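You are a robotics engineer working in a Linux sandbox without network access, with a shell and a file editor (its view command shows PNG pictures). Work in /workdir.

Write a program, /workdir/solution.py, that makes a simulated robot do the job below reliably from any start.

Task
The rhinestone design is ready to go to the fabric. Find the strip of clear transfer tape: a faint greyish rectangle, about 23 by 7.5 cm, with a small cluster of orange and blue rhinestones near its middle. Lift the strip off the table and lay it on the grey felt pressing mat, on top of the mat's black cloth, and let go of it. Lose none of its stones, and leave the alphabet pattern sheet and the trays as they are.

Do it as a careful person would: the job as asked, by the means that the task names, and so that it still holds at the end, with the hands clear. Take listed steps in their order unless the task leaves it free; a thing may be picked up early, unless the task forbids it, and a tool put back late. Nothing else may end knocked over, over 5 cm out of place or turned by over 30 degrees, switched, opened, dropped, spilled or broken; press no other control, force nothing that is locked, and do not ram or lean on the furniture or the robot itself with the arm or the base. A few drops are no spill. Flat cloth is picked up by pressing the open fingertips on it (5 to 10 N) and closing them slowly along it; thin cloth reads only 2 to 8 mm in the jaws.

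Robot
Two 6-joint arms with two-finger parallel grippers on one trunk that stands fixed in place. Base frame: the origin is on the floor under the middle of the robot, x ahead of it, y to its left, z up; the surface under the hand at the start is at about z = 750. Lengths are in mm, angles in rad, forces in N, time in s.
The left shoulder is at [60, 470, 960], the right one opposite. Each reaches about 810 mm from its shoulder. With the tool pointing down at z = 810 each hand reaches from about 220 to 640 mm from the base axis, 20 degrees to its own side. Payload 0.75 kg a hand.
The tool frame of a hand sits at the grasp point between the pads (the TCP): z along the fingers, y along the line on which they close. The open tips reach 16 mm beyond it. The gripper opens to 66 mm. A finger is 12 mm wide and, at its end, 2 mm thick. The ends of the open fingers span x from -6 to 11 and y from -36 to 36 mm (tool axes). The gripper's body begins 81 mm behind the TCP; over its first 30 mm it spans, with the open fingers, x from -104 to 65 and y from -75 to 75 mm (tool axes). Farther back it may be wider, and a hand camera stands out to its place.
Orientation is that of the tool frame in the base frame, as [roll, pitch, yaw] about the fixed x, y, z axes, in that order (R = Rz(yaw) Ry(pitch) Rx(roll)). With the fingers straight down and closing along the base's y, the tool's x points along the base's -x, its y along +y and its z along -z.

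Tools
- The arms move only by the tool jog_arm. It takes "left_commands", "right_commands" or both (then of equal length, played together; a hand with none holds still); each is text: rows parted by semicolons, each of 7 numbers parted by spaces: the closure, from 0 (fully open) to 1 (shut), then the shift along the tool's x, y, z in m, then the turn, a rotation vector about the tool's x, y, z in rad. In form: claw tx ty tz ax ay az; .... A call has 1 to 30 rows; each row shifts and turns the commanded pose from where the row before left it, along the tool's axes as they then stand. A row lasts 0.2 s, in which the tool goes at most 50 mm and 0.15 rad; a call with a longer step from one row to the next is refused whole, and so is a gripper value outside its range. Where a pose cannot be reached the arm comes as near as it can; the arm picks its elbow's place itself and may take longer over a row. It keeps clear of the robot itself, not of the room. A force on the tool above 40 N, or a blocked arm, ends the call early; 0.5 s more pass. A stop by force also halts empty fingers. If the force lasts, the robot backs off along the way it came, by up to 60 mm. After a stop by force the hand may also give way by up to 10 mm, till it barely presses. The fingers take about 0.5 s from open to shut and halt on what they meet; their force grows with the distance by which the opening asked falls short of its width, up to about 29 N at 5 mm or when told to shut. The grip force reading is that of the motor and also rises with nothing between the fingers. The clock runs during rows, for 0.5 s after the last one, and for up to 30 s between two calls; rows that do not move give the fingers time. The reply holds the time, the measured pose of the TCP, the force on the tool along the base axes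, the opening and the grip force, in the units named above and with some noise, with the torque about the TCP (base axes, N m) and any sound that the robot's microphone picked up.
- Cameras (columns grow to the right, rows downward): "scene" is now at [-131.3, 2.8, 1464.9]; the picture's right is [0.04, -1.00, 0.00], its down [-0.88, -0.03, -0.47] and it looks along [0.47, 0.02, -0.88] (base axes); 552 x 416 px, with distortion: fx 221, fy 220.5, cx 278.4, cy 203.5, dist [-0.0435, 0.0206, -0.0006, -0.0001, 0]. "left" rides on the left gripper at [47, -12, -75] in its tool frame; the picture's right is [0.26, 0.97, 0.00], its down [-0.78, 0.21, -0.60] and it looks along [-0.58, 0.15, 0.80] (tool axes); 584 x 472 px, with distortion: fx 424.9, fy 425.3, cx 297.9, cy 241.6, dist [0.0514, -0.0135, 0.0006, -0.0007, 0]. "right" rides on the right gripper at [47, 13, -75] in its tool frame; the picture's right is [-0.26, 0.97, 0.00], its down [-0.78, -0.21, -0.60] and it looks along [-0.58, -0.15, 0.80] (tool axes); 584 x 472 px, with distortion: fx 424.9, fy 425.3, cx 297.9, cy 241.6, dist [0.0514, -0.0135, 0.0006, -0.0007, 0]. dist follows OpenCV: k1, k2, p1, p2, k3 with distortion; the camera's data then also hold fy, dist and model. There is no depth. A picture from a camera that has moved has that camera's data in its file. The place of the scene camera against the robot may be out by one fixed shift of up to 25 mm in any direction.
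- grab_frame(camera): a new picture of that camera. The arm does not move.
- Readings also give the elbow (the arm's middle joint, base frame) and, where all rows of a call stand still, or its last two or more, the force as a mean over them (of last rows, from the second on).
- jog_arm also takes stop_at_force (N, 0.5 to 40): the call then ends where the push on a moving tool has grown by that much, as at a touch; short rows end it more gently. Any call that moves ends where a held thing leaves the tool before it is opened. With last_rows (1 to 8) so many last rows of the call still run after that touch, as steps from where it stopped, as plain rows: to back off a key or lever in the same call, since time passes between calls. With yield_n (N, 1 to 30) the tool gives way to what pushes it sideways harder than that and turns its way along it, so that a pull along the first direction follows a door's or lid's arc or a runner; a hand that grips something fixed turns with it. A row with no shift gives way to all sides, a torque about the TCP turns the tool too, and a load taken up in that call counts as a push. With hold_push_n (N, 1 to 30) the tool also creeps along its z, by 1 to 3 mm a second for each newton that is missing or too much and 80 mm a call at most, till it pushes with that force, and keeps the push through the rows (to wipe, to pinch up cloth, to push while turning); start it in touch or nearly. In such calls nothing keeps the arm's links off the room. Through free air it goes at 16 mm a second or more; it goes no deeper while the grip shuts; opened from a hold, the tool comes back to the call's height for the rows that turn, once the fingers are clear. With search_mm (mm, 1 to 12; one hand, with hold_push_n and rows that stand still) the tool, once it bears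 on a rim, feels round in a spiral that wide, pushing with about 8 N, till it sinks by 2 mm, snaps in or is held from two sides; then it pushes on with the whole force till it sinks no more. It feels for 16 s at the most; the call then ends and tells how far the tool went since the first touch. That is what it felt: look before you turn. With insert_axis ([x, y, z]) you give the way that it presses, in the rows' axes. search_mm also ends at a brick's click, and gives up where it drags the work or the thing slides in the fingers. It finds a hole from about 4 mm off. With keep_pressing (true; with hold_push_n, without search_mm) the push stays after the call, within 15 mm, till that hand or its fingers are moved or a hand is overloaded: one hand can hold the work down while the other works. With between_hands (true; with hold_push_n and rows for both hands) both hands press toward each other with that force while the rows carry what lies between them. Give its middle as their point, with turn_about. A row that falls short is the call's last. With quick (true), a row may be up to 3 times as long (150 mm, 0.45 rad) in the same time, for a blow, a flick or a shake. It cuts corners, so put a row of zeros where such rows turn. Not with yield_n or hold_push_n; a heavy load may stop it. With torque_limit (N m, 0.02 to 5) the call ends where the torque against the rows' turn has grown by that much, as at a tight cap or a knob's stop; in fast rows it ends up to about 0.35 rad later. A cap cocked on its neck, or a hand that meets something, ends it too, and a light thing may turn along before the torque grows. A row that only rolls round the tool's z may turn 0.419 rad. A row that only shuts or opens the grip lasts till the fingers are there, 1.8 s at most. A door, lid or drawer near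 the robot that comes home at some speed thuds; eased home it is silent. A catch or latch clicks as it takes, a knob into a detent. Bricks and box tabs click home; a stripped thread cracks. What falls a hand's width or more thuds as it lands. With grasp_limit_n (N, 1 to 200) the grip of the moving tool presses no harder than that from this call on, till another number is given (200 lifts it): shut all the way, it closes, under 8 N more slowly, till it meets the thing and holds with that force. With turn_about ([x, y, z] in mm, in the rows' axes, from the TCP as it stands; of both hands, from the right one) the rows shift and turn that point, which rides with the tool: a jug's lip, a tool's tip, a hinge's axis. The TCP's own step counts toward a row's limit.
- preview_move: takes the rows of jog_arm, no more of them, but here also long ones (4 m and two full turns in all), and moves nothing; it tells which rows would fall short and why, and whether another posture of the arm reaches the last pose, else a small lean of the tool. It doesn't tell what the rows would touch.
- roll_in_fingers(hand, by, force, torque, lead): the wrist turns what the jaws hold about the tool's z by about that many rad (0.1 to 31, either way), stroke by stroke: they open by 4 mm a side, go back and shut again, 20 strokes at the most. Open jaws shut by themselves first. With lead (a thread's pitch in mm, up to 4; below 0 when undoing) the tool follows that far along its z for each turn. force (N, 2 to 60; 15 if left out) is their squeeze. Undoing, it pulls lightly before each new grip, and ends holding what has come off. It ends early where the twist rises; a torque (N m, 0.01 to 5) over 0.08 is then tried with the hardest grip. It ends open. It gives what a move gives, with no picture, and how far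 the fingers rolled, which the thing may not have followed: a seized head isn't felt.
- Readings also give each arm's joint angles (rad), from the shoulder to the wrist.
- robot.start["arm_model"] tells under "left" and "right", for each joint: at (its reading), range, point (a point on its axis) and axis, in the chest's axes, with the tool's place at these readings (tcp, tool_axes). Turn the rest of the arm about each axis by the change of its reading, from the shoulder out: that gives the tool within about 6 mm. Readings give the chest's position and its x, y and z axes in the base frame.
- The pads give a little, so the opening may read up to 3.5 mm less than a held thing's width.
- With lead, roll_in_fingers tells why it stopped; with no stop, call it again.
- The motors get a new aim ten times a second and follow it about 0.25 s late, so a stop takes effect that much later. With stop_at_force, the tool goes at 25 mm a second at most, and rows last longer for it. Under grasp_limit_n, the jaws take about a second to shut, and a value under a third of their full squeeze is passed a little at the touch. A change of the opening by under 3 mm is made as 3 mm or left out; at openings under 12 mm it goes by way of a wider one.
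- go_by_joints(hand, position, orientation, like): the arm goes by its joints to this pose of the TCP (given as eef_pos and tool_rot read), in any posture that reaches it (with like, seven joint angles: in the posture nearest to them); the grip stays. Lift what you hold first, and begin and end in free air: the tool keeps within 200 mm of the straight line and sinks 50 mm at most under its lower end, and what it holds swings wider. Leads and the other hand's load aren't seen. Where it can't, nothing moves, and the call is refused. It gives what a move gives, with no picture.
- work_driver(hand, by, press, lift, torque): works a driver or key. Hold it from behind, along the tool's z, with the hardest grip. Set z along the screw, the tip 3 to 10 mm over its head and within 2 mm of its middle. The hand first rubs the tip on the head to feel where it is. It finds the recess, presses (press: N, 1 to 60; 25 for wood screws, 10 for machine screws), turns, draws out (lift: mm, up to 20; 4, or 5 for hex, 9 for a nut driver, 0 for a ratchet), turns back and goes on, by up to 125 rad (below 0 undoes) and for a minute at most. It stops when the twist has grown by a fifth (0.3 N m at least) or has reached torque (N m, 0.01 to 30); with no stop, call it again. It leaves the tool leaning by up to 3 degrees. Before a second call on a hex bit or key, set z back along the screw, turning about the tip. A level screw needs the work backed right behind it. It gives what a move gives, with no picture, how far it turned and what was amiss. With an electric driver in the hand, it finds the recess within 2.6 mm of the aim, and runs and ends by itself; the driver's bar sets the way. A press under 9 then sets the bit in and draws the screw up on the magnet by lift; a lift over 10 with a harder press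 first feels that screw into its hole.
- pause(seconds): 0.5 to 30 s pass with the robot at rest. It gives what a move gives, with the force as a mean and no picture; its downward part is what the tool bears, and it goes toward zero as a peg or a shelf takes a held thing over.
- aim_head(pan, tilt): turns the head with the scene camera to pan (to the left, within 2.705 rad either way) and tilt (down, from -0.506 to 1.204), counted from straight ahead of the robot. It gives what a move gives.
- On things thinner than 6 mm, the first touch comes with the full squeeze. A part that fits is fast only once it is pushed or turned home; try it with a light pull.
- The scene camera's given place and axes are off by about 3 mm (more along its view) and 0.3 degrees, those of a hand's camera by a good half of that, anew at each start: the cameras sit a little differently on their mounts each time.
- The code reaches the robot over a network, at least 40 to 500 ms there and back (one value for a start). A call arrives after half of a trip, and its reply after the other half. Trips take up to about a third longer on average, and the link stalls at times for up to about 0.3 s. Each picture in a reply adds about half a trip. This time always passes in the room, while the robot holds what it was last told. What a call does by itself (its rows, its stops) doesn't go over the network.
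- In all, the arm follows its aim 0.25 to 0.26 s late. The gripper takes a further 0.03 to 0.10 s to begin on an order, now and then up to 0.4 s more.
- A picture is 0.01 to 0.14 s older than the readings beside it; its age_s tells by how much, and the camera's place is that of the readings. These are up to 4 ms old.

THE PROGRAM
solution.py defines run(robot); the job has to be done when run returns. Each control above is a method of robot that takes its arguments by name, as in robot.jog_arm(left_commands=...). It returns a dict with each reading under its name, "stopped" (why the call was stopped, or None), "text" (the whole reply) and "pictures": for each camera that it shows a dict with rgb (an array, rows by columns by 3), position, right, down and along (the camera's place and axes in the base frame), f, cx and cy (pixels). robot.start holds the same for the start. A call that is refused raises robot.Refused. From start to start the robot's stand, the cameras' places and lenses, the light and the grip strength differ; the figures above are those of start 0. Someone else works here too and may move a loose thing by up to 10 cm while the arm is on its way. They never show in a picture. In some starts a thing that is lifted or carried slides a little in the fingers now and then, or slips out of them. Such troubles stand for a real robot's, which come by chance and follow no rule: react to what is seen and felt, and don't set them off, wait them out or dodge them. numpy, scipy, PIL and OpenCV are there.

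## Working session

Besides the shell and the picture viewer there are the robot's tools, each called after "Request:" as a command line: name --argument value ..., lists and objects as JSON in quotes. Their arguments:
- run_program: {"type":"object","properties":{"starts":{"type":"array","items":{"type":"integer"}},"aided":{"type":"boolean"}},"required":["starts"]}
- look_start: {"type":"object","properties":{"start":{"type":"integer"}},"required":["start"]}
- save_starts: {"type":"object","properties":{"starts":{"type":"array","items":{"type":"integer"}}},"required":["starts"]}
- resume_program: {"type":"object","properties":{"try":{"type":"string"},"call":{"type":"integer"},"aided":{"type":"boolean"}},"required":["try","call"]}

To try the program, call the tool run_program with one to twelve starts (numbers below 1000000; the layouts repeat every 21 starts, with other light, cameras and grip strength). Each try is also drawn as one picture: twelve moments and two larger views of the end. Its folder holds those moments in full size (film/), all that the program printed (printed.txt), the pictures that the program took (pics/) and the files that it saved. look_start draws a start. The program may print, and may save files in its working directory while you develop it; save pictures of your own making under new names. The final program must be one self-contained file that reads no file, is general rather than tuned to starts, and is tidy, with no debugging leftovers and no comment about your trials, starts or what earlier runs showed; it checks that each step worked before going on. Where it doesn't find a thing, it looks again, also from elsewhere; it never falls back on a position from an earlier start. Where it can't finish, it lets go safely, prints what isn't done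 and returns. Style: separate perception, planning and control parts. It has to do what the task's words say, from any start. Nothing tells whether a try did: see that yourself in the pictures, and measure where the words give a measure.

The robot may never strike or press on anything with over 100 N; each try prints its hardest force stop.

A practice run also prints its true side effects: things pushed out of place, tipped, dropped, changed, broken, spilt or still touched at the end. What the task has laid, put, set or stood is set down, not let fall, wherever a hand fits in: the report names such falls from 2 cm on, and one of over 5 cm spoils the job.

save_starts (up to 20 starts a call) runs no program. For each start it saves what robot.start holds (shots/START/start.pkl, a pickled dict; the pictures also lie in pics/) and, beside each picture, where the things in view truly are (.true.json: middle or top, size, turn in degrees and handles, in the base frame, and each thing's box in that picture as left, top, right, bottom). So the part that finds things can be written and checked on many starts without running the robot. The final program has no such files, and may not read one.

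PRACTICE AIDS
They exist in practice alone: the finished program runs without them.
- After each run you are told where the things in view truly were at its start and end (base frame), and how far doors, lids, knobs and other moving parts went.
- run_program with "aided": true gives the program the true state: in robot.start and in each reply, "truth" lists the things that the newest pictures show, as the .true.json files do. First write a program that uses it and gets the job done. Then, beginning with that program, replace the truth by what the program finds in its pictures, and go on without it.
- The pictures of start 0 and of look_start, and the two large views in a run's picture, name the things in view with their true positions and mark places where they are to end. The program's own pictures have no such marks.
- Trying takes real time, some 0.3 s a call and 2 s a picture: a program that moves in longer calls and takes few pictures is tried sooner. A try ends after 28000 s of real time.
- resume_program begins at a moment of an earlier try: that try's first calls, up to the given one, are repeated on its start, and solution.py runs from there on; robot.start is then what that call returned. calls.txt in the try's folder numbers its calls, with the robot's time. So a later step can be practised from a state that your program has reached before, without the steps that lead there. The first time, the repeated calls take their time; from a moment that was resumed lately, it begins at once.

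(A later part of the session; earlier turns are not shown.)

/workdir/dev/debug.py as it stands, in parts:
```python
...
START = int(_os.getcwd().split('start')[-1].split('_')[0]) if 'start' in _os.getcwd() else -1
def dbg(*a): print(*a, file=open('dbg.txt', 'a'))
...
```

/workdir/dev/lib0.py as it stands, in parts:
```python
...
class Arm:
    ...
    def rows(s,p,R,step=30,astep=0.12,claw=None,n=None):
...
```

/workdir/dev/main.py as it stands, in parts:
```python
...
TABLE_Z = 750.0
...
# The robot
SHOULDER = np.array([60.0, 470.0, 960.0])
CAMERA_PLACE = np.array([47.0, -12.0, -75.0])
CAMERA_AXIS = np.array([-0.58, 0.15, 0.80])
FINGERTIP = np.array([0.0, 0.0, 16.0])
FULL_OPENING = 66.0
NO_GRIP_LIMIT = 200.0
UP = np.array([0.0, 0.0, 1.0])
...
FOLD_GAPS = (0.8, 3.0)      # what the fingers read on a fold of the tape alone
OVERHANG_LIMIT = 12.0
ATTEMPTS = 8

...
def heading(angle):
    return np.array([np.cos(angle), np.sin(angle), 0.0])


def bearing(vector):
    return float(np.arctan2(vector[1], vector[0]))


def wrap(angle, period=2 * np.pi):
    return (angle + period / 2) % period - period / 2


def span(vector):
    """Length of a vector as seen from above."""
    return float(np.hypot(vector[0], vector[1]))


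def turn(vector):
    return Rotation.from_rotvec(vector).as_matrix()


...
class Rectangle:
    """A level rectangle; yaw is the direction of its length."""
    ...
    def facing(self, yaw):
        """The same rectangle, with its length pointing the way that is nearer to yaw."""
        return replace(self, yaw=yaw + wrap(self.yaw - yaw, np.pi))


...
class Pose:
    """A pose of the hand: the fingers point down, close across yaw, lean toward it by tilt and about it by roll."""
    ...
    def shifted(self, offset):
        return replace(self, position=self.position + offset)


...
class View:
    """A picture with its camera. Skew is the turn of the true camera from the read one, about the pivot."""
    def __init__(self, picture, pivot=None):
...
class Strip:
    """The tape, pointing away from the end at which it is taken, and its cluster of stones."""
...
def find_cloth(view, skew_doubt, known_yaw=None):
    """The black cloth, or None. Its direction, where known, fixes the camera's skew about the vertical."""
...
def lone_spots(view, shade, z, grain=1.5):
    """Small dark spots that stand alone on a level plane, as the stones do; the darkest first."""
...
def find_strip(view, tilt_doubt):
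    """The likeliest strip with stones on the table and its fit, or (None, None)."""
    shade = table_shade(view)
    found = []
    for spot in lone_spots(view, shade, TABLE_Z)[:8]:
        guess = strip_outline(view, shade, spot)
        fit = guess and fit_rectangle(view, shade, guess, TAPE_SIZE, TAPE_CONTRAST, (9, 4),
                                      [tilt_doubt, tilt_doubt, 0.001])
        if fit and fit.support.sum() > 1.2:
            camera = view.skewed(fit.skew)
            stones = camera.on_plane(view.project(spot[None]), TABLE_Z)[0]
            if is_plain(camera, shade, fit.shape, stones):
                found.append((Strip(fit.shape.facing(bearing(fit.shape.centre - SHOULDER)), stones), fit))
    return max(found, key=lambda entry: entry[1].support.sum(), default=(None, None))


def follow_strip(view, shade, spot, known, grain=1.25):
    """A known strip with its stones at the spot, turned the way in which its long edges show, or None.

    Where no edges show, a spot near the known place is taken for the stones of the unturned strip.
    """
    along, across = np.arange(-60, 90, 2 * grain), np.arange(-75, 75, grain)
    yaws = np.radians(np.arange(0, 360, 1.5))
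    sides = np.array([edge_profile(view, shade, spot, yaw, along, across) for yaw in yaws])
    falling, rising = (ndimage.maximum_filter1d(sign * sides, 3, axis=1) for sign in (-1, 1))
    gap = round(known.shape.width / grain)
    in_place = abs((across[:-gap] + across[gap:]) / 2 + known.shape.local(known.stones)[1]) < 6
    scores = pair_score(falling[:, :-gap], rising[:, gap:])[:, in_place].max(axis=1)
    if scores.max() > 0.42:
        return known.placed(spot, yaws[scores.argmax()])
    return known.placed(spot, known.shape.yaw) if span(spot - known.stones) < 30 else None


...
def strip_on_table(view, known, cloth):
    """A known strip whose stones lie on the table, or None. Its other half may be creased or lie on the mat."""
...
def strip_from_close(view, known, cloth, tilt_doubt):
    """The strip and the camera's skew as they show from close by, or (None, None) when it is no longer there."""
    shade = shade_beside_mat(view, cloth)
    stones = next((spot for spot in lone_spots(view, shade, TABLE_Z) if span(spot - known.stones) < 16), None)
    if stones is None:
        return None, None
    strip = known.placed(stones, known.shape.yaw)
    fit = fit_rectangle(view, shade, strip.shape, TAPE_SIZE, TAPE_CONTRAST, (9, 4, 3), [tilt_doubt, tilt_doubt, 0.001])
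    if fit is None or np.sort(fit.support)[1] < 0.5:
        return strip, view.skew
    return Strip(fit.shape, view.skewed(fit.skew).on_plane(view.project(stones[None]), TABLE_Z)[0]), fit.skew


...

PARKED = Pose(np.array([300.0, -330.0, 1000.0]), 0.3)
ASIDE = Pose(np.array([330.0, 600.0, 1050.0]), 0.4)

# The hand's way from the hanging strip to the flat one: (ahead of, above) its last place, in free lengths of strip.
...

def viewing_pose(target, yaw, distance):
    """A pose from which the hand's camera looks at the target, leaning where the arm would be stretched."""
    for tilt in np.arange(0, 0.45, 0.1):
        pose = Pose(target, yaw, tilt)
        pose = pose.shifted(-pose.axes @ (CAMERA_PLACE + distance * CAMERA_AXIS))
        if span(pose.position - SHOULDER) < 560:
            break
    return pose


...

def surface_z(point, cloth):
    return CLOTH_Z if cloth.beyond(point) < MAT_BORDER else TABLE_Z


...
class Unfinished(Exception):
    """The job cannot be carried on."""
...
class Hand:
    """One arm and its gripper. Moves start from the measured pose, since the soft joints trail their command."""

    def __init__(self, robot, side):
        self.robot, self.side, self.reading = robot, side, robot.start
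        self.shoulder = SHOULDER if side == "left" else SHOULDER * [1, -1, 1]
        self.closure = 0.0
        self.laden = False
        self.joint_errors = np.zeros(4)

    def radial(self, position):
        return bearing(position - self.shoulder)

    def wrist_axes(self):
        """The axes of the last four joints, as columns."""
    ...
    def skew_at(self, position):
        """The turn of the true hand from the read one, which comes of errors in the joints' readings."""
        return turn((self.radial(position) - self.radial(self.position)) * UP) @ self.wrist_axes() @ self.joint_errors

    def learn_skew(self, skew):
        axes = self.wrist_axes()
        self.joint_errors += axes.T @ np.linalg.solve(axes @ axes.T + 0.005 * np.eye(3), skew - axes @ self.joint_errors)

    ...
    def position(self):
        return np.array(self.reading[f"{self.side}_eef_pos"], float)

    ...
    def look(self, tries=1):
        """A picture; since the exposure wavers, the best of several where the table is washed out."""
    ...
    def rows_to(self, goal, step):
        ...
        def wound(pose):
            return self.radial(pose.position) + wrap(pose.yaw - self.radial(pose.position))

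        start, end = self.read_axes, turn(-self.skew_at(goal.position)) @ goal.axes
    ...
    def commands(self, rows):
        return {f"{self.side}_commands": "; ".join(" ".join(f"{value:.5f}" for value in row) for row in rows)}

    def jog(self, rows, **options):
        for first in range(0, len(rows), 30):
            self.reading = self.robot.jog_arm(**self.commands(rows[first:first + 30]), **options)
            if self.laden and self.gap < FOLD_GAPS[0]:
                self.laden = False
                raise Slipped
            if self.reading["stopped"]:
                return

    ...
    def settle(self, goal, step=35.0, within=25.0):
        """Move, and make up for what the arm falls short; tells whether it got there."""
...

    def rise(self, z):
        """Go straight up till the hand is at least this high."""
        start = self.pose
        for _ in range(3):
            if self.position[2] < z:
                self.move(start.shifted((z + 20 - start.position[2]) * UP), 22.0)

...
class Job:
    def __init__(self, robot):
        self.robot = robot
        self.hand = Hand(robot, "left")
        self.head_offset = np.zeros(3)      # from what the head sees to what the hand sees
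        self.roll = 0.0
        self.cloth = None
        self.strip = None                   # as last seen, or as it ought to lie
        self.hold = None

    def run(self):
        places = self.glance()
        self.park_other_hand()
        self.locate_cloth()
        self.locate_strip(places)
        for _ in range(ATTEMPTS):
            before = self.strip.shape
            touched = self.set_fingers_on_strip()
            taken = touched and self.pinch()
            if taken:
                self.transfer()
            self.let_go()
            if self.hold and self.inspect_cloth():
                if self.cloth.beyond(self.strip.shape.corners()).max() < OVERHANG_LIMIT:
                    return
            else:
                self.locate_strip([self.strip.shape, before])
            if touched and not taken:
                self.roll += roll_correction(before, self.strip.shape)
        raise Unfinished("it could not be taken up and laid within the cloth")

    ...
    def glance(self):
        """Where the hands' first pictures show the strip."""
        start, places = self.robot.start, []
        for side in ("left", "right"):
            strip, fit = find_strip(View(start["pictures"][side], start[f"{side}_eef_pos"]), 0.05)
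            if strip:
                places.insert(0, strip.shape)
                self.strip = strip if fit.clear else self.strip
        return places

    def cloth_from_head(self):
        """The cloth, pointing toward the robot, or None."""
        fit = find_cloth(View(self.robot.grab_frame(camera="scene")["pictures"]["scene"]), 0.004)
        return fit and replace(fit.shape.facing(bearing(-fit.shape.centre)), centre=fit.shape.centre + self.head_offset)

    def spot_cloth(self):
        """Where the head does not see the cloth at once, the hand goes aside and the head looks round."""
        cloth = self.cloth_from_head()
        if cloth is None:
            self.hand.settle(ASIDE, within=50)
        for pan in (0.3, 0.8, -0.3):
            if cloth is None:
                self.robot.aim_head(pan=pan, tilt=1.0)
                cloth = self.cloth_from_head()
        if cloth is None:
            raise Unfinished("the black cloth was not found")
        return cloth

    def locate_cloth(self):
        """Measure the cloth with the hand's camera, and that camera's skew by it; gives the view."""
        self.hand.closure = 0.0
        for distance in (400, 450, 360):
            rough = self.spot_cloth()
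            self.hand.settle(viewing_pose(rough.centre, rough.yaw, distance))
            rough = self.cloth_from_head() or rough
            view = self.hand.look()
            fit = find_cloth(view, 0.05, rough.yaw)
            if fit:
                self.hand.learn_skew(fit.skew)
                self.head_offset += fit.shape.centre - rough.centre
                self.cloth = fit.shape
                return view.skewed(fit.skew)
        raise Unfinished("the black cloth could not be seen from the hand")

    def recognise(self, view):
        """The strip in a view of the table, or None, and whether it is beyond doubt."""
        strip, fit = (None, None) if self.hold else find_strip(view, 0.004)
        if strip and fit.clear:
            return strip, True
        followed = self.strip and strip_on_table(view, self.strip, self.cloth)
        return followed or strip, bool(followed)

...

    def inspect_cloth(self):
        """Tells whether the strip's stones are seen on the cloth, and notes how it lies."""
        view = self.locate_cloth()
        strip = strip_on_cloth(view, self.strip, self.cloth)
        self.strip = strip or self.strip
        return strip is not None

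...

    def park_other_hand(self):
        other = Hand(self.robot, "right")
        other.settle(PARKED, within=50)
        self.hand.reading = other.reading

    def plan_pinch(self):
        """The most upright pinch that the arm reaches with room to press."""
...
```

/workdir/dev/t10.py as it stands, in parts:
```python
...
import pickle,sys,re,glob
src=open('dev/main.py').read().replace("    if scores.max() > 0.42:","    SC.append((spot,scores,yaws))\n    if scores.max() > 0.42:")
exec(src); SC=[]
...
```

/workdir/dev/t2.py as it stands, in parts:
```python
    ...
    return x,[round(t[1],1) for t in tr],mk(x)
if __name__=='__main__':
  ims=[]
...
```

View /workdir/v.png

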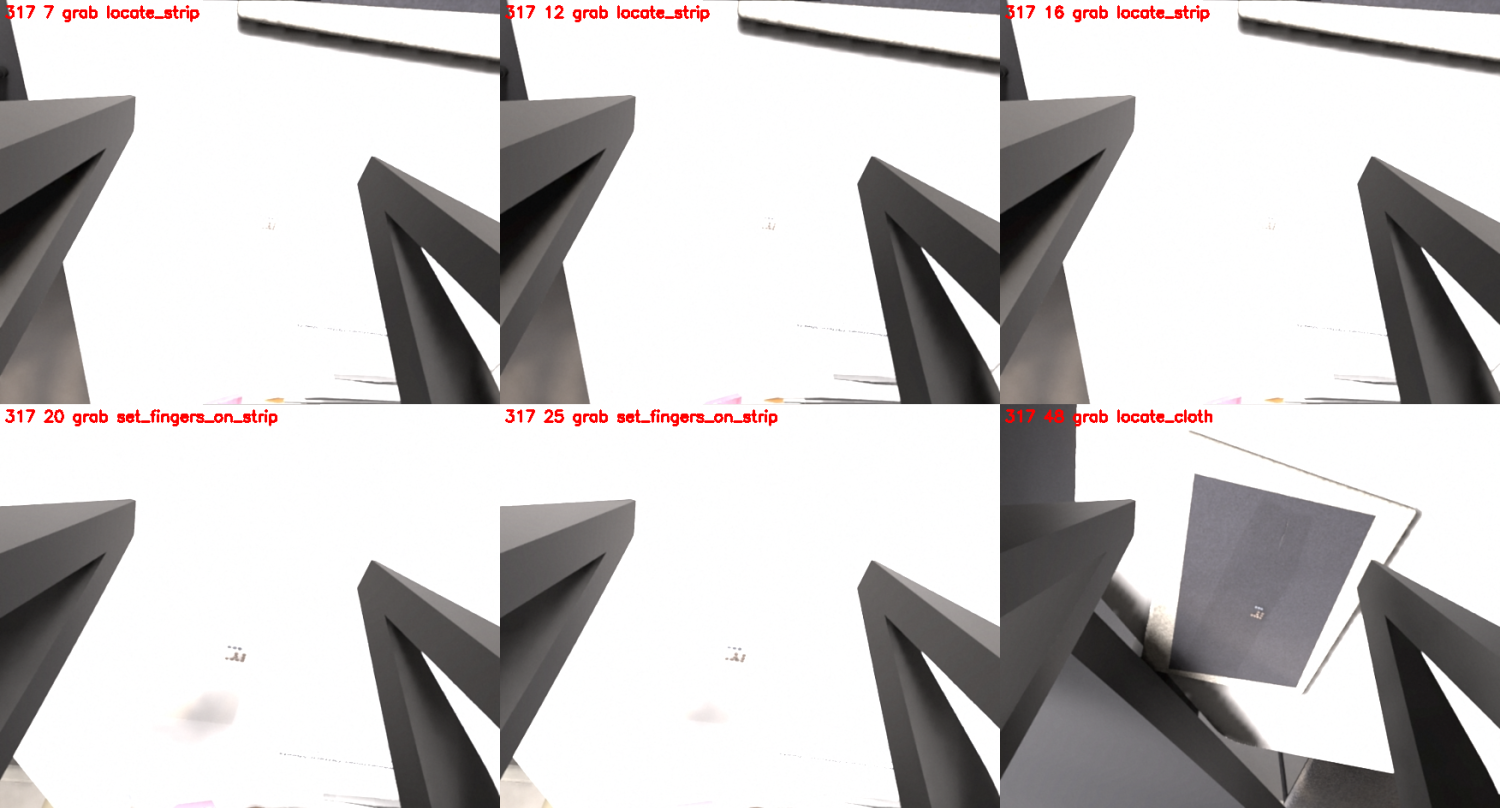

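Request:
save_starts --starts '[1000,1001,1002,1003,1004,1005,1006,1007,1008,1009,1010,1011,1012,1013,1014,1015,1016,1017,1018,1019]'

```text
shots/1000: start.pkl, pics/000_scene.true.json, pics/000_right.true.json, pics/000_left.true.json
shots/1001: start.pkl, pics/000_scene.true.json, pics/000_right.true.json, pics/000_left.true.json
shots/1002: start.pkl, pics/000_scene.true.json, pics/000_right.true.json, pics/000_left.true.json
shots/1003: start.pkl, pics/000_scene.true.json, pics/000_right.true.json, pics/000_left.true.json
shots/1004: start.pkl, pics/000_scene.true.json, pics/000_right.true.json, pics/000_left.true.json
shots/1005: start.pkl, pics/000_scene.true.json, pics/000_right.true.json, pics/000_left.true.json
shots/1006: start.pkl, pics/000_scene.true.json, pics/000_right.true.json, pics/000_left.true.json
shots/1007: start.pkl, pics/000_scene.true.json, pics/000_right.true.json, pics/000_left.true.json
shots/1008: start.pkl, pics/000_scene.true.json, pics/000_right.true.json, pics/000_left.true.json
shots/1009: start.pkl, pics/000_scene.true.json, pics/000_right.true.json, pics/000_left.true.json
shots/1010: start.pkl, pics/000_scene.true.json, pics/000_right.true.json, pics/000_left.true.json
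shots/1011: start.pkl, pics/000_scene.true.json, pics/000_right.true.json, pics/000_left.true.json
shots/1012: start.pkl, pics/000_scene.true.json, pics/000_right.true.json, pics/000_left.true.json
shots/1013: start.pkl, pics/000_scene.true.json, pics/000_right.true.json, pics/000_left.true.json
shots/1014: start.pkl, pics/000_scene.true.json, pics/000_right.true.json, pics/000_left.true.json
shots/1015: start.pkl, pics/000_scene.true.json, pics/000_right.true.json, pics/000_left.true.json
shots/1016: start.pkl, pics/000_scene.true.json, pics/000_right.true.json, pics/000_left.true.json
shots/1017: start.pkl, pics/000_scene.true.json, pics/000_right.true.json, pics/000_left.true.json
shots/1018: start.pkl, pics/000_scene.true.json, pics/000_right.true.json, pics/000_left.true.json
shots/1019: start.pkl, pics/000_scene.true.json, pics/000_right.true.json, pics/000_left.true.json
```

Request:
save_starts --starts '[1020,1021,1022,1023,1024,1025,1026,1027,1028,1029,1030,1031,1032,1033,1034,1035,1036,1037,1038,1039]'

```text
shots/1020: start.pkl, pics/000_scene.true.json, pics/000_right.true.json, pics/000_left.true.json
shots/1021: start.pkl, pics/000_scene.true.json, pics/000_right.true.json, pics/000_left.true.json
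shots/1022: start.pkl, pics/000_scene.true.json, pics/000_right.true.json, pics/000_left.true.json
shots/1023: start.pkl, pics/000_scene.true.json, pics/000_right.true.json, pics/000_left.true.json
shots/1024: start.pkl, pics/000_scene.true.json, pics/000_right.true.json, pics/000_left.true.json
shots/1025: start.pkl, pics/000_scene.true.json, pics/000_right.true.json, pics/000_left.true.json
shots/1026: start.pkl, pics/000_scene.true.json, pics/000_right.true.json, pics/000_left.true.json
shots/1027: start.pkl, pics/000_scene.true.json, pics/000_right.true.json, pics/000_left.true.json
shots/1028: start.pkl, pics/000_scene.true.json, pics/000_right.true.json, pics/000_left.true.json
shots/1029: start.pkl, pics/000_scene.true.json, pics/000_right.true.json, pics/000_left.true.json
shots/1030: start.pkl, pics/000_scene.true.json, pics/000_right.true.json, pics/000_left.true.json
shots/1031: start.pkl, pics/000_scene.true.json, pics/000_right.true.json, pics/000_left.true.json
shots/1032: start.pkl, pics/000_scene.true.json, pics/000_right.true.json, pics/000_left.true.json
shots/1033: start.pkl, pics/000_scene.true.json, pics/000_right.true.json, pics/000_left.true.json
shots/1034: start.pkl, pics/000_scene.true.json, pics/000_right.true.json, pics/000_left.true.json
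shots/1035: start.pkl, pics/000_scene.true.json, pics/000_right.true.json, pics/000_left.true.json
shots/1036: start.pkl, pics/000_scene.true.json, pics/000_right.true.json, pics/000_left.true.json
shots/1037: start.pkl, pics/000_scene.true.json, pics/000_right.true.json, pics/000_left.true.json
shots/1038: start.pkl, pics/000_scene.true.json, pics/000_right.true.json, pics/000_left.true.json
shots/1039: start.pkl, pics/000_scene.true.json, pics/000_right.true.json, pics/000_left.true.json
```

Request:
save_starts --starts '[1040,1041,1042,1043,1044,1045,1046,1047,1048,1049,1050,1051,1052,1053,1054,1055,1056,1057,1058,1059]'

```text
shots/1040: start.pkl, pics/000_scene.true.json, pics/000_right.true.json, pics/000_left.true.json
shots/1041: start.pkl, pics/000_scene.true.json, pics/000_right.true.json, pics/000_left.true.json
shots/1042: start.pkl, pics/000_scene.true.json, pics/000_right.true.json, pics/000_left.true.json
shots/1043: start.pkl, pics/000_scene.true.json, pics/000_right.true.json, pics/000_left.true.json
shots/1044: start.pkl, pics/000_scene.true.json, pics/000_right.true.json, pics/000_left.true.json
shots/1045: start.pkl, pics/000_scene.true.json, pics/000_right.true.json, pics/000_left.true.json
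shots/1046: start.pkl, pics/000_scene.true.json, pics/000_right.true.json, pics/000_left.true.json
shots/1047: start.pkl, pics/000_scene.true.json, pics/000_right.true.json, pics/000_left.true.json
shots/1048: start.pkl, pics/000_scene.true.json, pics/000_right.true.json, pics/000_left.true.json
shots/1049: start.pkl, pics/000_scene.true.json, pics/000_right.true.json, pics/000_left.true.json
shots/1050: start.pkl, pics/000_scene.true.json, pics/000_right.true.json, pics/000_left.true.json
shots/1051: start.pkl, pics/000_scene.true.json, pics/000_right.true.json, pics/000_left.true.json
shots/1052: start.pkl, pics/000_scene.true.json, pics/000_right.true.json, pics/000_left.true.json
shots/1053: start.pkl, pics/000_scene.true.json, pics/000_right.true.json, pics/000_left.true.json
shots/1054: start.pkl, pics/000_scene.true.json, pics/000_right.true.json, pics/000_left.true.json
shots/1055: start.pkl, pics/000_scene.true.json, pics/000_right.true.json, pics/000_left.true.json
shots/1056: start.pkl, pics/000_scene.true.json, pics/000_right.true.json, pics/000_left.true.json
shots/1057: start.pkl, pics/000_scene.true.json, pics/000_right.true.json, pics/000_left.true.json
shots/1058: start.pkl, pics/000_scene.true.json, pics/000_right.true.json, pics/000_left.true.json
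shots/1059: start.pkl, pics/000_scene.true.json, pics/000_right.true.json, pics/000_left.true.json
```

```bash
cd /workdir && nproc && cat > dev/t11.py <<'E'
import pickle,glob,sys,numpy as np,cv2
from multiprocessing import Pool
exec(open('dev/main.py').read())
cv2.setNumThreads(1)
TAPE={0:(515,-38),1:(480,-73),2:(445,-38)}; CL={0:(405,228),1:(370,193),2:(334,228)}
def one(n):
    s=pickle.load(open(f'shots/{n}/start.pkl','rb')); r=[str(n)]; bad=False
    for c in ('scene','left','right'):
        v=View(s['pictures'][c], s.get(c+'_eef_pos')); r.append('%s %3.0f/%3.0f/%3.0f wo %.2f'%(c[0],*np.percentile(v.grey,[5,50,95]),v.washed_out))
        bad|= v.washed_out>0.15 or np.percentile(v.grey,95)<125
        if c=='scene':
            f=find_cloth(v,0.004); e=f and span(f.shape.centre[:2]-CL[n%21%3]); r.append('cloth %s'%(f and '%.0f'%e)); bad|= f is None or e>30
        else:
            st,f=find_strip(v,0.05); e=st and span(st.shape.centre[:2]-TAPE[n%21%3]); r.append('strip %s'%(st and '%.0f sup %.1f'%(e,f.support.sum())))
            bad|= (c=='right' and (st is None or not f.clear)) or (st is not None and e>45)
    return bad,' | '.join(r)
if __name__=='__main__':
    with Pool(4) as p: R=p.map(one,range(int(sys.argv[1]),int(sys.argv[2])))
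    for b,l in R:
        if b: print(l)
    print(sum(b for b,_ in R),len(R))
E
time python dev/t11.py 1000 1060
```

```text
2
1003 | s   9/ 56/233 wo 0.01 | cloth 21 | l  22/124/194 wo 0.00 | strip None | r  36/218/254 wo 0.22 | strip 25 sup 2.6
1005 | s  10/ 64/229 wo 0.00 | cloth 48 | l  31/133/220 wo 0.00 | strip None | r  37/205/254 wo 0.09 | strip 46 sup 2.5
1006 | s  21/ 67/179 wo 0.00 | cloth 55 | l  27/163/218 wo 0.00 | strip None | r  21/198/229 wo 0.00 | strip 50 sup 2.6
1008 | s  10/ 53/238 wo 0.04 | cloth 12 | l  31/186/255 wo 0.28 | strip None | r  21/204/244 wo 0.01 | strip 7 sup 2.7
1011 | s  19/ 70/182 wo 0.00 | cloth 16 | l  24/102/188 wo 0.00 | strip None | r  29/155/173 wo 0.00 | strip 6 sup 2.1
1017 | s  25/ 59/188 wo 0.00 | cloth 7 | l  30/125/183 wo 0.00 | strip None | r  36/163/192 wo 0.00 | strip None
1023 | s  22/ 59/193 wo 0.00 | cloth 18 | l  34/ 95/255 wo 0.23 | strip None | r  19/134/156 wo 0.00 | strip 11 sup 2.1
1026 | s  35/ 81/254 wo 0.07 | cloth 42 | l  36/161/232 wo 0.00 | strip None | r  24/188/221 wo 0.00 | strip 38 sup 2.8
1027 | s  17/ 66/214 wo 0.00 | cloth 53 | l  31/155/200 wo 0.00 | strip None | r  29/153/191 wo 0.00 | strip 55 sup 2.6
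1035 | s  20/ 67/230 wo 0.02 | cloth 10 | l  29/166/255 wo 0.18 | strip None | r  27/192/246 wo 0.00 | strip 8 sup 3.4
1037 | s  28/ 79/245 wo 0.04 | cloth 16 | l  34/147/220 wo 0.00 | strip None | r  31/157/174 wo 0.00 | strip None
1047 | s  27/ 82/248 wo 0.04 | cloth 36 | l  32/145/222 wo 0.00 | strip None | r  14/151/182 wo 0.00 | strip 44 sup 2.4
1048 | s  21/ 49/181 wo 0.00 | cloth 59 | l  28/166/191 wo 0.00 | strip None | r  32/155/175 wo 0.00 | strip 50 sup 2.6
1055 | s  22/ 64/246 wo 0.05 | cloth 5 | l  27/137/238 wo 0.00 | strip None | r  33/188/222 wo 0.00 | strip 4 sup 1.9
14 60
real	0m55.441s
user	1m42.976s
sys	0m3.961s
```

```bash
cd /workdir && python - <<'E'
import json,glob,collections
c=collections.defaultdict(list)
for n in list(range(40))+list(range(1000,1060)):
    tape=cloth=None
    for f in glob.glob(f'shots/{n}/pics/*.true.json'):
        t=json.load(open(f)); t=t if isinstance(t,list) else t.get('things',t)
        for x in t:
            if x['name']=='transfer tape': tape=tuple(x['centre'][:2])
            if x['name']=='black patch': cloth=tuple(x['centre'][:2])
    c[(tape,cloth)].append(n%21)
for k,v in c.items(): print(k,sorted(set(v)))
E
```

```text
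((515.0, -38.0), (405.0, 228.0)) [0, 3, 6, 9, 12, 15]
((480.0, -73.0), (370.0, 193.0)) [1, 4, 7, 10, 13, 16, 18]
((445.0, -38.0), (334.0, 228.0)) [2, 5, 8, 11, 14, 17, 19, 20]
```

```bash
cd /workdir && python - <<'E'
s=open('dev/main.py').read()
def rep(a,b,n=1):
    global s
    assert s.count(a)==n,(a,s.count(a))
    s=s.replace(a,b)
rep('''SHOULDER = np.array([60.0, 470.0, 960.0])
CAMERA_PLACE = np.array([47.0, -12.0, -75.0])
CAMERA_AXIS = np.array([-0.58, 0.15, 0.80])
''','''SHOULDER = {"left": np.array([60.0, 470.0, 960.0]), "right": np.array([60.0, -470.0, 960.0])}
CAMERA_PLACE = {"left": np.array([47.0, -12.0, -75.0]), "right": np.array([47.0, 13.0, -75.0])}
CAMERA_AXIS = {"left": np.array([-0.58, 0.15, 0.80]), "right": np.array([-0.58, -0.15, 0.80])}
''')
rep('''OVERHANG_LIMIT = 12.0
''','''SAME_PLACE = 30.0           # two sightings of the stones may differ by this much
OVERHANG_LIMIT = 12.0
''')
rep('''                found.append((Strip(fit.shape.facing(bearing(fit.shape.centre - SHOULDER)), stones), fit))''',
    '''                found.append((Strip(fit.shape.facing(radial("left", fit.shape.centre)), stones), fit))''')
rep('''def turn(vector):
''','''def radial(side, position):
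    """The direction from that shoulder to the position."""
    return bearing(position - SHOULDER[side])


def turn(vector):
''')
rep("if span(spot - known.stones) < 30 else None","if span(spot - known.stones) < SAME_PLACE else None")
rep("""    stones = next((spot for spot in lone_spots(view, shade, TABLE_Z) if span(spot - known.stones) < 16), None)
""","""    stones = next((spot for spot in lone_spots(view, shade, TABLE_Z) if span(spot - known.stones) < SAME_PLACE), None)
""")
rep('''PARKED = Pose(np.array([300.0, -330.0, 1000.0]), 0.3)
ASIDE = Pose(np.array([330.0, 600.0, 1050.0]), 0.4)
''','''ASIDE = {"left": Pose(np.array([330.0, 600.0, 1050.0]), 0.4), "right": Pose(np.array([300.0, -330.0, 1000.0]), 0.3)}
''')
old=s[s.index('def viewing_pose('):s.index('def surface_z(')]
rep(old,'''def viewing_pose(side, target, yaw, distance):
    """A pose from which the hand's camera looks at the target, leaning where the arm would be stretched."""
    for tilt in np.arange(0, 0.45, 0.1):
        pose = Pose(target, yaw, tilt)
        pose = pose.shifted(-pose.axes @ (CAMERA_PLACE[side] + distance * CAMERA_AXIS[side]))
        if span(pose.position - SHOULDER[side]) < 560:
            break
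    return pose


def strip_viewing_pose(side, shape):
    """Shows all of the strip between the open fingers: along it where the arm can, else from farther off."""
    outward = radial(side, shape.centre)
    yaw = outward + 0.5 * np.sin(2 * (shape.yaw - outward))
    return viewing_pose(side, shape.centre, yaw, 330 + 70 * abs(np.sin(shape.yaw - yaw)))


def search_poses(side):
    """Views that together cover the part of the table that the left hand reaches."""
    below_shoulder = np.array([*SHOULDER["left"][:2], TABLE_Z])
    targets = [below_shoulder + reach * heading(np.radians(angle))
               for reach, angles in ((680, range(-60, 1, 15)), (480, range(0, -61, -20))) for angle in angles]
    return [viewing_pose(side, target, radial(side, target), 400)
            for target in targets if span(target - SHOULDER[side]) < 750]


''')
rep('''    def __init__(self, robot, side):
        self.robot, self.side, self.reading = robot, side, robot.start
        self.shoulder = SHOULDER if side == "left" else SHOULDER * [1, -1, 1]
        self.closure = 0.0
        self.laden = False
        self.joint_errors = np.zeros(4)

    def radial(self, position):
        return bearing(position - self.shoulder)
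''','''    def __init__(self, robot, side, reading):
        self.robot, self.side, self.reading = robot, side, reading
        self.closure = 0.0
        self.laden = False
        self.joint_errors = np.zeros(4)
''')
rep('''        return turn((self.radial(position) - self.radial(self.position)) * UP) @ self.wrist_axes() @ self.joint_errors
''','''        swing = radial(self.side, position) - radial(self.side, self.position)
        return turn(swing * UP) @ self.wrist_axes() @ self.joint_errors
''')
rep('''            return self.radial(pose.position) + wrap(pose.yaw - self.radial(pose.position))
''','''            outward = radial(self.side, pose.position)
            return outward + wrap(pose.yaw - outward)
''')
rep('''            self.reading = self.robot.jog_arm(**self.commands(rows[first:first + 30]), **options)
''','''            self.reading.update(self.robot.jog_arm(**self.commands(rows[first:first + 30]), **options))
''')
rep('''    def rise(self, z):
''','''    def go_aside(self):
        if np.linalg.norm(ASIDE[self.side].position - self.position) > 50:
            self.settle(ASIDE[self.side], within=50)

    def rise(self, z):
''')
rep('''        self.hand = Hand(robot, "left")
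''','''        reading = dict(robot.start)
        self.hand, self.helper = Hand(robot, "left", reading), Hand(robot, "right", reading)
''')
rep('''        self.park_other_hand()
''','''        self.helper.go_aside()
''')
rep('''        start, places = self.robot.start, []
        for side in ("left", "right"):
            strip, fit = find_strip(View(start["pictures"][side], start[f"{side}_eef_pos"]), 0.05)
            if strip:
                places.insert(0, strip.shape)
                self.strip = strip if fit.clear else self.strip
        return places
''','''        places = []
        for hand in (self.hand, self.helper):
            strip, fit = find_strip(View(self.robot.start["pictures"][hand.side], hand.position), WIDE_DOUBT)
            if strip:
                places.insert(0, strip.shape)
                if fit.clear:
                    hand.learn_skew(fit.skew)
                    self.strip = strip
        return places
''')
rep('''FINGERTIP = np.array([0.0, 0.0, 16.0])
''','''WIDE_DOUBT = 0.05           # how far a camera may be turned from its reading, before and after it is measured
NARROW_DOUBT = 0.004
FINGERTIP = np.array([0.0, 0.0, 16.0])
''')
rep('''["pictures"]["scene"]), 0.004)''','''["pictures"]["scene"]), NARROW_DOUBT)''')
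rep('''            self.hand.settle(ASIDE, within=50)
''','''            self.hand.go_aside()
''')
rep('''viewing_pose(rough.centre, rough.yaw, distance)''','''viewing_pose("left", rough.centre, rough.yaw, distance)''')
rep('''find_cloth(view, 0.05, rough.yaw)''','''find_cloth(view, WIDE_DOUBT, rough.yaw)''')
old=s[s.index('    def recognise('):s.index('    def inspect_cloth(')]
rep(old,'''    def recognise(self, hand):
        """The strip as the hand now sees it on the table, or None, and whether it is beyond doubt."""
        view = hand.look(tries=10)
        strip, fit = None, None
        if self.hold is None:
            strip, fit = find_strip(view, NARROW_DOUBT if hand is self.hand else WIDE_DOUBT)
        if strip and fit.clear:
            hand.learn_skew(fit.skew)
            return strip, True
        followed = self.strip and strip_on_table(view, self.strip, self.cloth)
        return followed or strip, bool(followed)

    def look_for_strip(self, hand, pose):
        """Look from the pose, and aim anew at what shows; tells whether the strip was then seen well."""
        hand.closure = 0.0
        for _ in range(3):
            hand.settle(pose)
            strip, sure = self.recognise(hand)
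            if strip is None:
                break
            better = strip_viewing_pose(hand.side, strip.shape)
            if sure:
                self.strip = strip
                if span(better.position - pose.position) < 45:
                    return True
            pose = better
        return False

    def locate_strip(self, places):
        """Look at the likely places, then all over the table; where one hand's camera fails, the other's may not."""
        hands = (self.hand, self.helper)
        views = [(hand, strip_viewing_pose(hand.side, shape)) for hand in hands for shape in places]
        views += [(hand, pose) for hand in hands for pose in search_poses(hand.side)]
        for hand, pose in views:
            (self.helper if hand is self.hand else self.hand).go_aside()
            if self.look_for_strip(hand, pose):
                self.helper.go_aside()
                return
        raise Unfinished("it was not found on the table")

''')
rep('''    def park_other_hand(self):
        other = Hand(self.robot, "right")
        other.settle(PARKED, within=50)
        self.hand.reading = other.reading

''','')
open('dev/main.py','w').write(s)
E
python - <<'E'
exec(open('/workdir/dev/main.py').read())
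np.set_printoptions(precision=1,suppress=True)
for side in ('left','right'):
    for p in search_poses(side): print(side,p.position,round(np.degrees(p.yaw)),round(p.tilt,1))
    for c in ((515,-38),(480,-73),(445,-38)):
        p=strip_viewing_pose(side,Rectangle(np.array([*c,750.]),np.radians(-47),227,70)); print(' view',side,p.position,round(np.degrees(p.yaw)),round(p.tilt,1))
E
```

```text
left [265.9  17.3 995. ] -60 0.0
left [376.1  86.  995. ] -45 0.0
left [464.7 180.9 995. ] -30 0.0
left [525.7 295.5 995. ] -15 0.0
left [555. 422. 995.] 0 0.0
left [355. 422. 995.] 0 0.0
left [320.8 324.  995. ] -20 0.0
left [255.1 243.6 995. ] -40 0.0
left [165.9 190.5 995. ] -60 0.0
 view left [389.1  42.  939. ] -47 0.0
 view left [354.1   7.1 939. ] -47 0.0
 view left [319.1  42.1 939. ] -47 0.0
right [ 237.5 -219.1  995. ] 46 0.0
right [ 374.6 -104.6  995. ] 44 0.0
right [294.   25.2 995. ] 60 0.0
right [180.3 -94.3 995. ] 65 0.0
 view right [ 349.3 -132.8  995. ] 44 0.0
 view right [ 313.9 -167.   995. ] 44 0.0
 view right [ 297.8 -158.5  994.1] 54 0.0
```

```bash
cd /workdir && cat > dev/inject.py <<'E'

# ---- fault injection for testing the recovery (not part of the solution) ----
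_mode = START % 100 if START >= 2000 else -1
_state = {'done': False}
def _who():
    f = _sys._getframe(1); who = []
    while f: who.append(f.f_code.co_name); f = f.f_back
    return who
def _drop(h):
    _state['done'] = True; dbg('   INJECT drop at', h.position)
    h.jog([[0.85, 0, 0, 0, 0, 0, 0]] * 4 + [[1, 0, 0, 0, 0, 0, 0]] * 3)
    dbg('   INJECT not noticed, gap', h.gap)
_move = Hand.move
def _inj_move(self, goal, step=35.0):
    if self.laden and not _state['done']:
        who = _who()
        def part(k):
            p = self.pose; _move(self, Pose(p.position + k * (goal.position - p.position), p.yaw + k * wrap(goal.yaw - p.yaw), goal.tilt), step); _drop(self)
        if 'rise' in who and goal.position[2] > 900:
            if _mode == 5: _drop(self)
            if _mode == 6: part(0.5)
        if 'carry_to_cloth' in who:
            if _mode == 7: _drop(self)
            if _mode == 8: part(0.5)
        if 'drape' in who:
            _state['d'] = k = _state.get('d', 0) + 1
            if k == {9: 1, 10: 3, 11: 4, 13: 5}.get(_mode): _drop(self)
    return _move(self, goal, step)
Hand.move = _inj_move
if _mode in (0, 1): Job.glance = lambda self: []
if _mode in (1, 2):
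    _rec = Job.recognise
    Job.recognise = lambda self, hand: (None, False) if hand is self.hand else _rec(self, hand)
if _mode in (3, 4):
    _sk = Hand.skew_at
    _set = Job.set_fingers_on_strip
    _press = Hand.press
    Hand.press = lambda self, push, roll: _press(self, push, roll + np.radians(2.2 if _mode == 3 else -2.2))
if _mode == 12:
    _cfh = Job.cloth_from_head
    def _blind(self):
        _state['h'] = _state.get('h', 0) + 1
        r = _cfh(self)
        return None if _state['h'] <= 2 else r
    Job.cloth_from_head = _blind
E
cat dev/main.py dev/debug.py dev/inject.py > solution.py && python -c "import ast;ast.parse(open('solution.py').read())" && python -m pyflakes dev/main.py 2>&1 | head
```

```text
python3.13: No module named pyflakes
```

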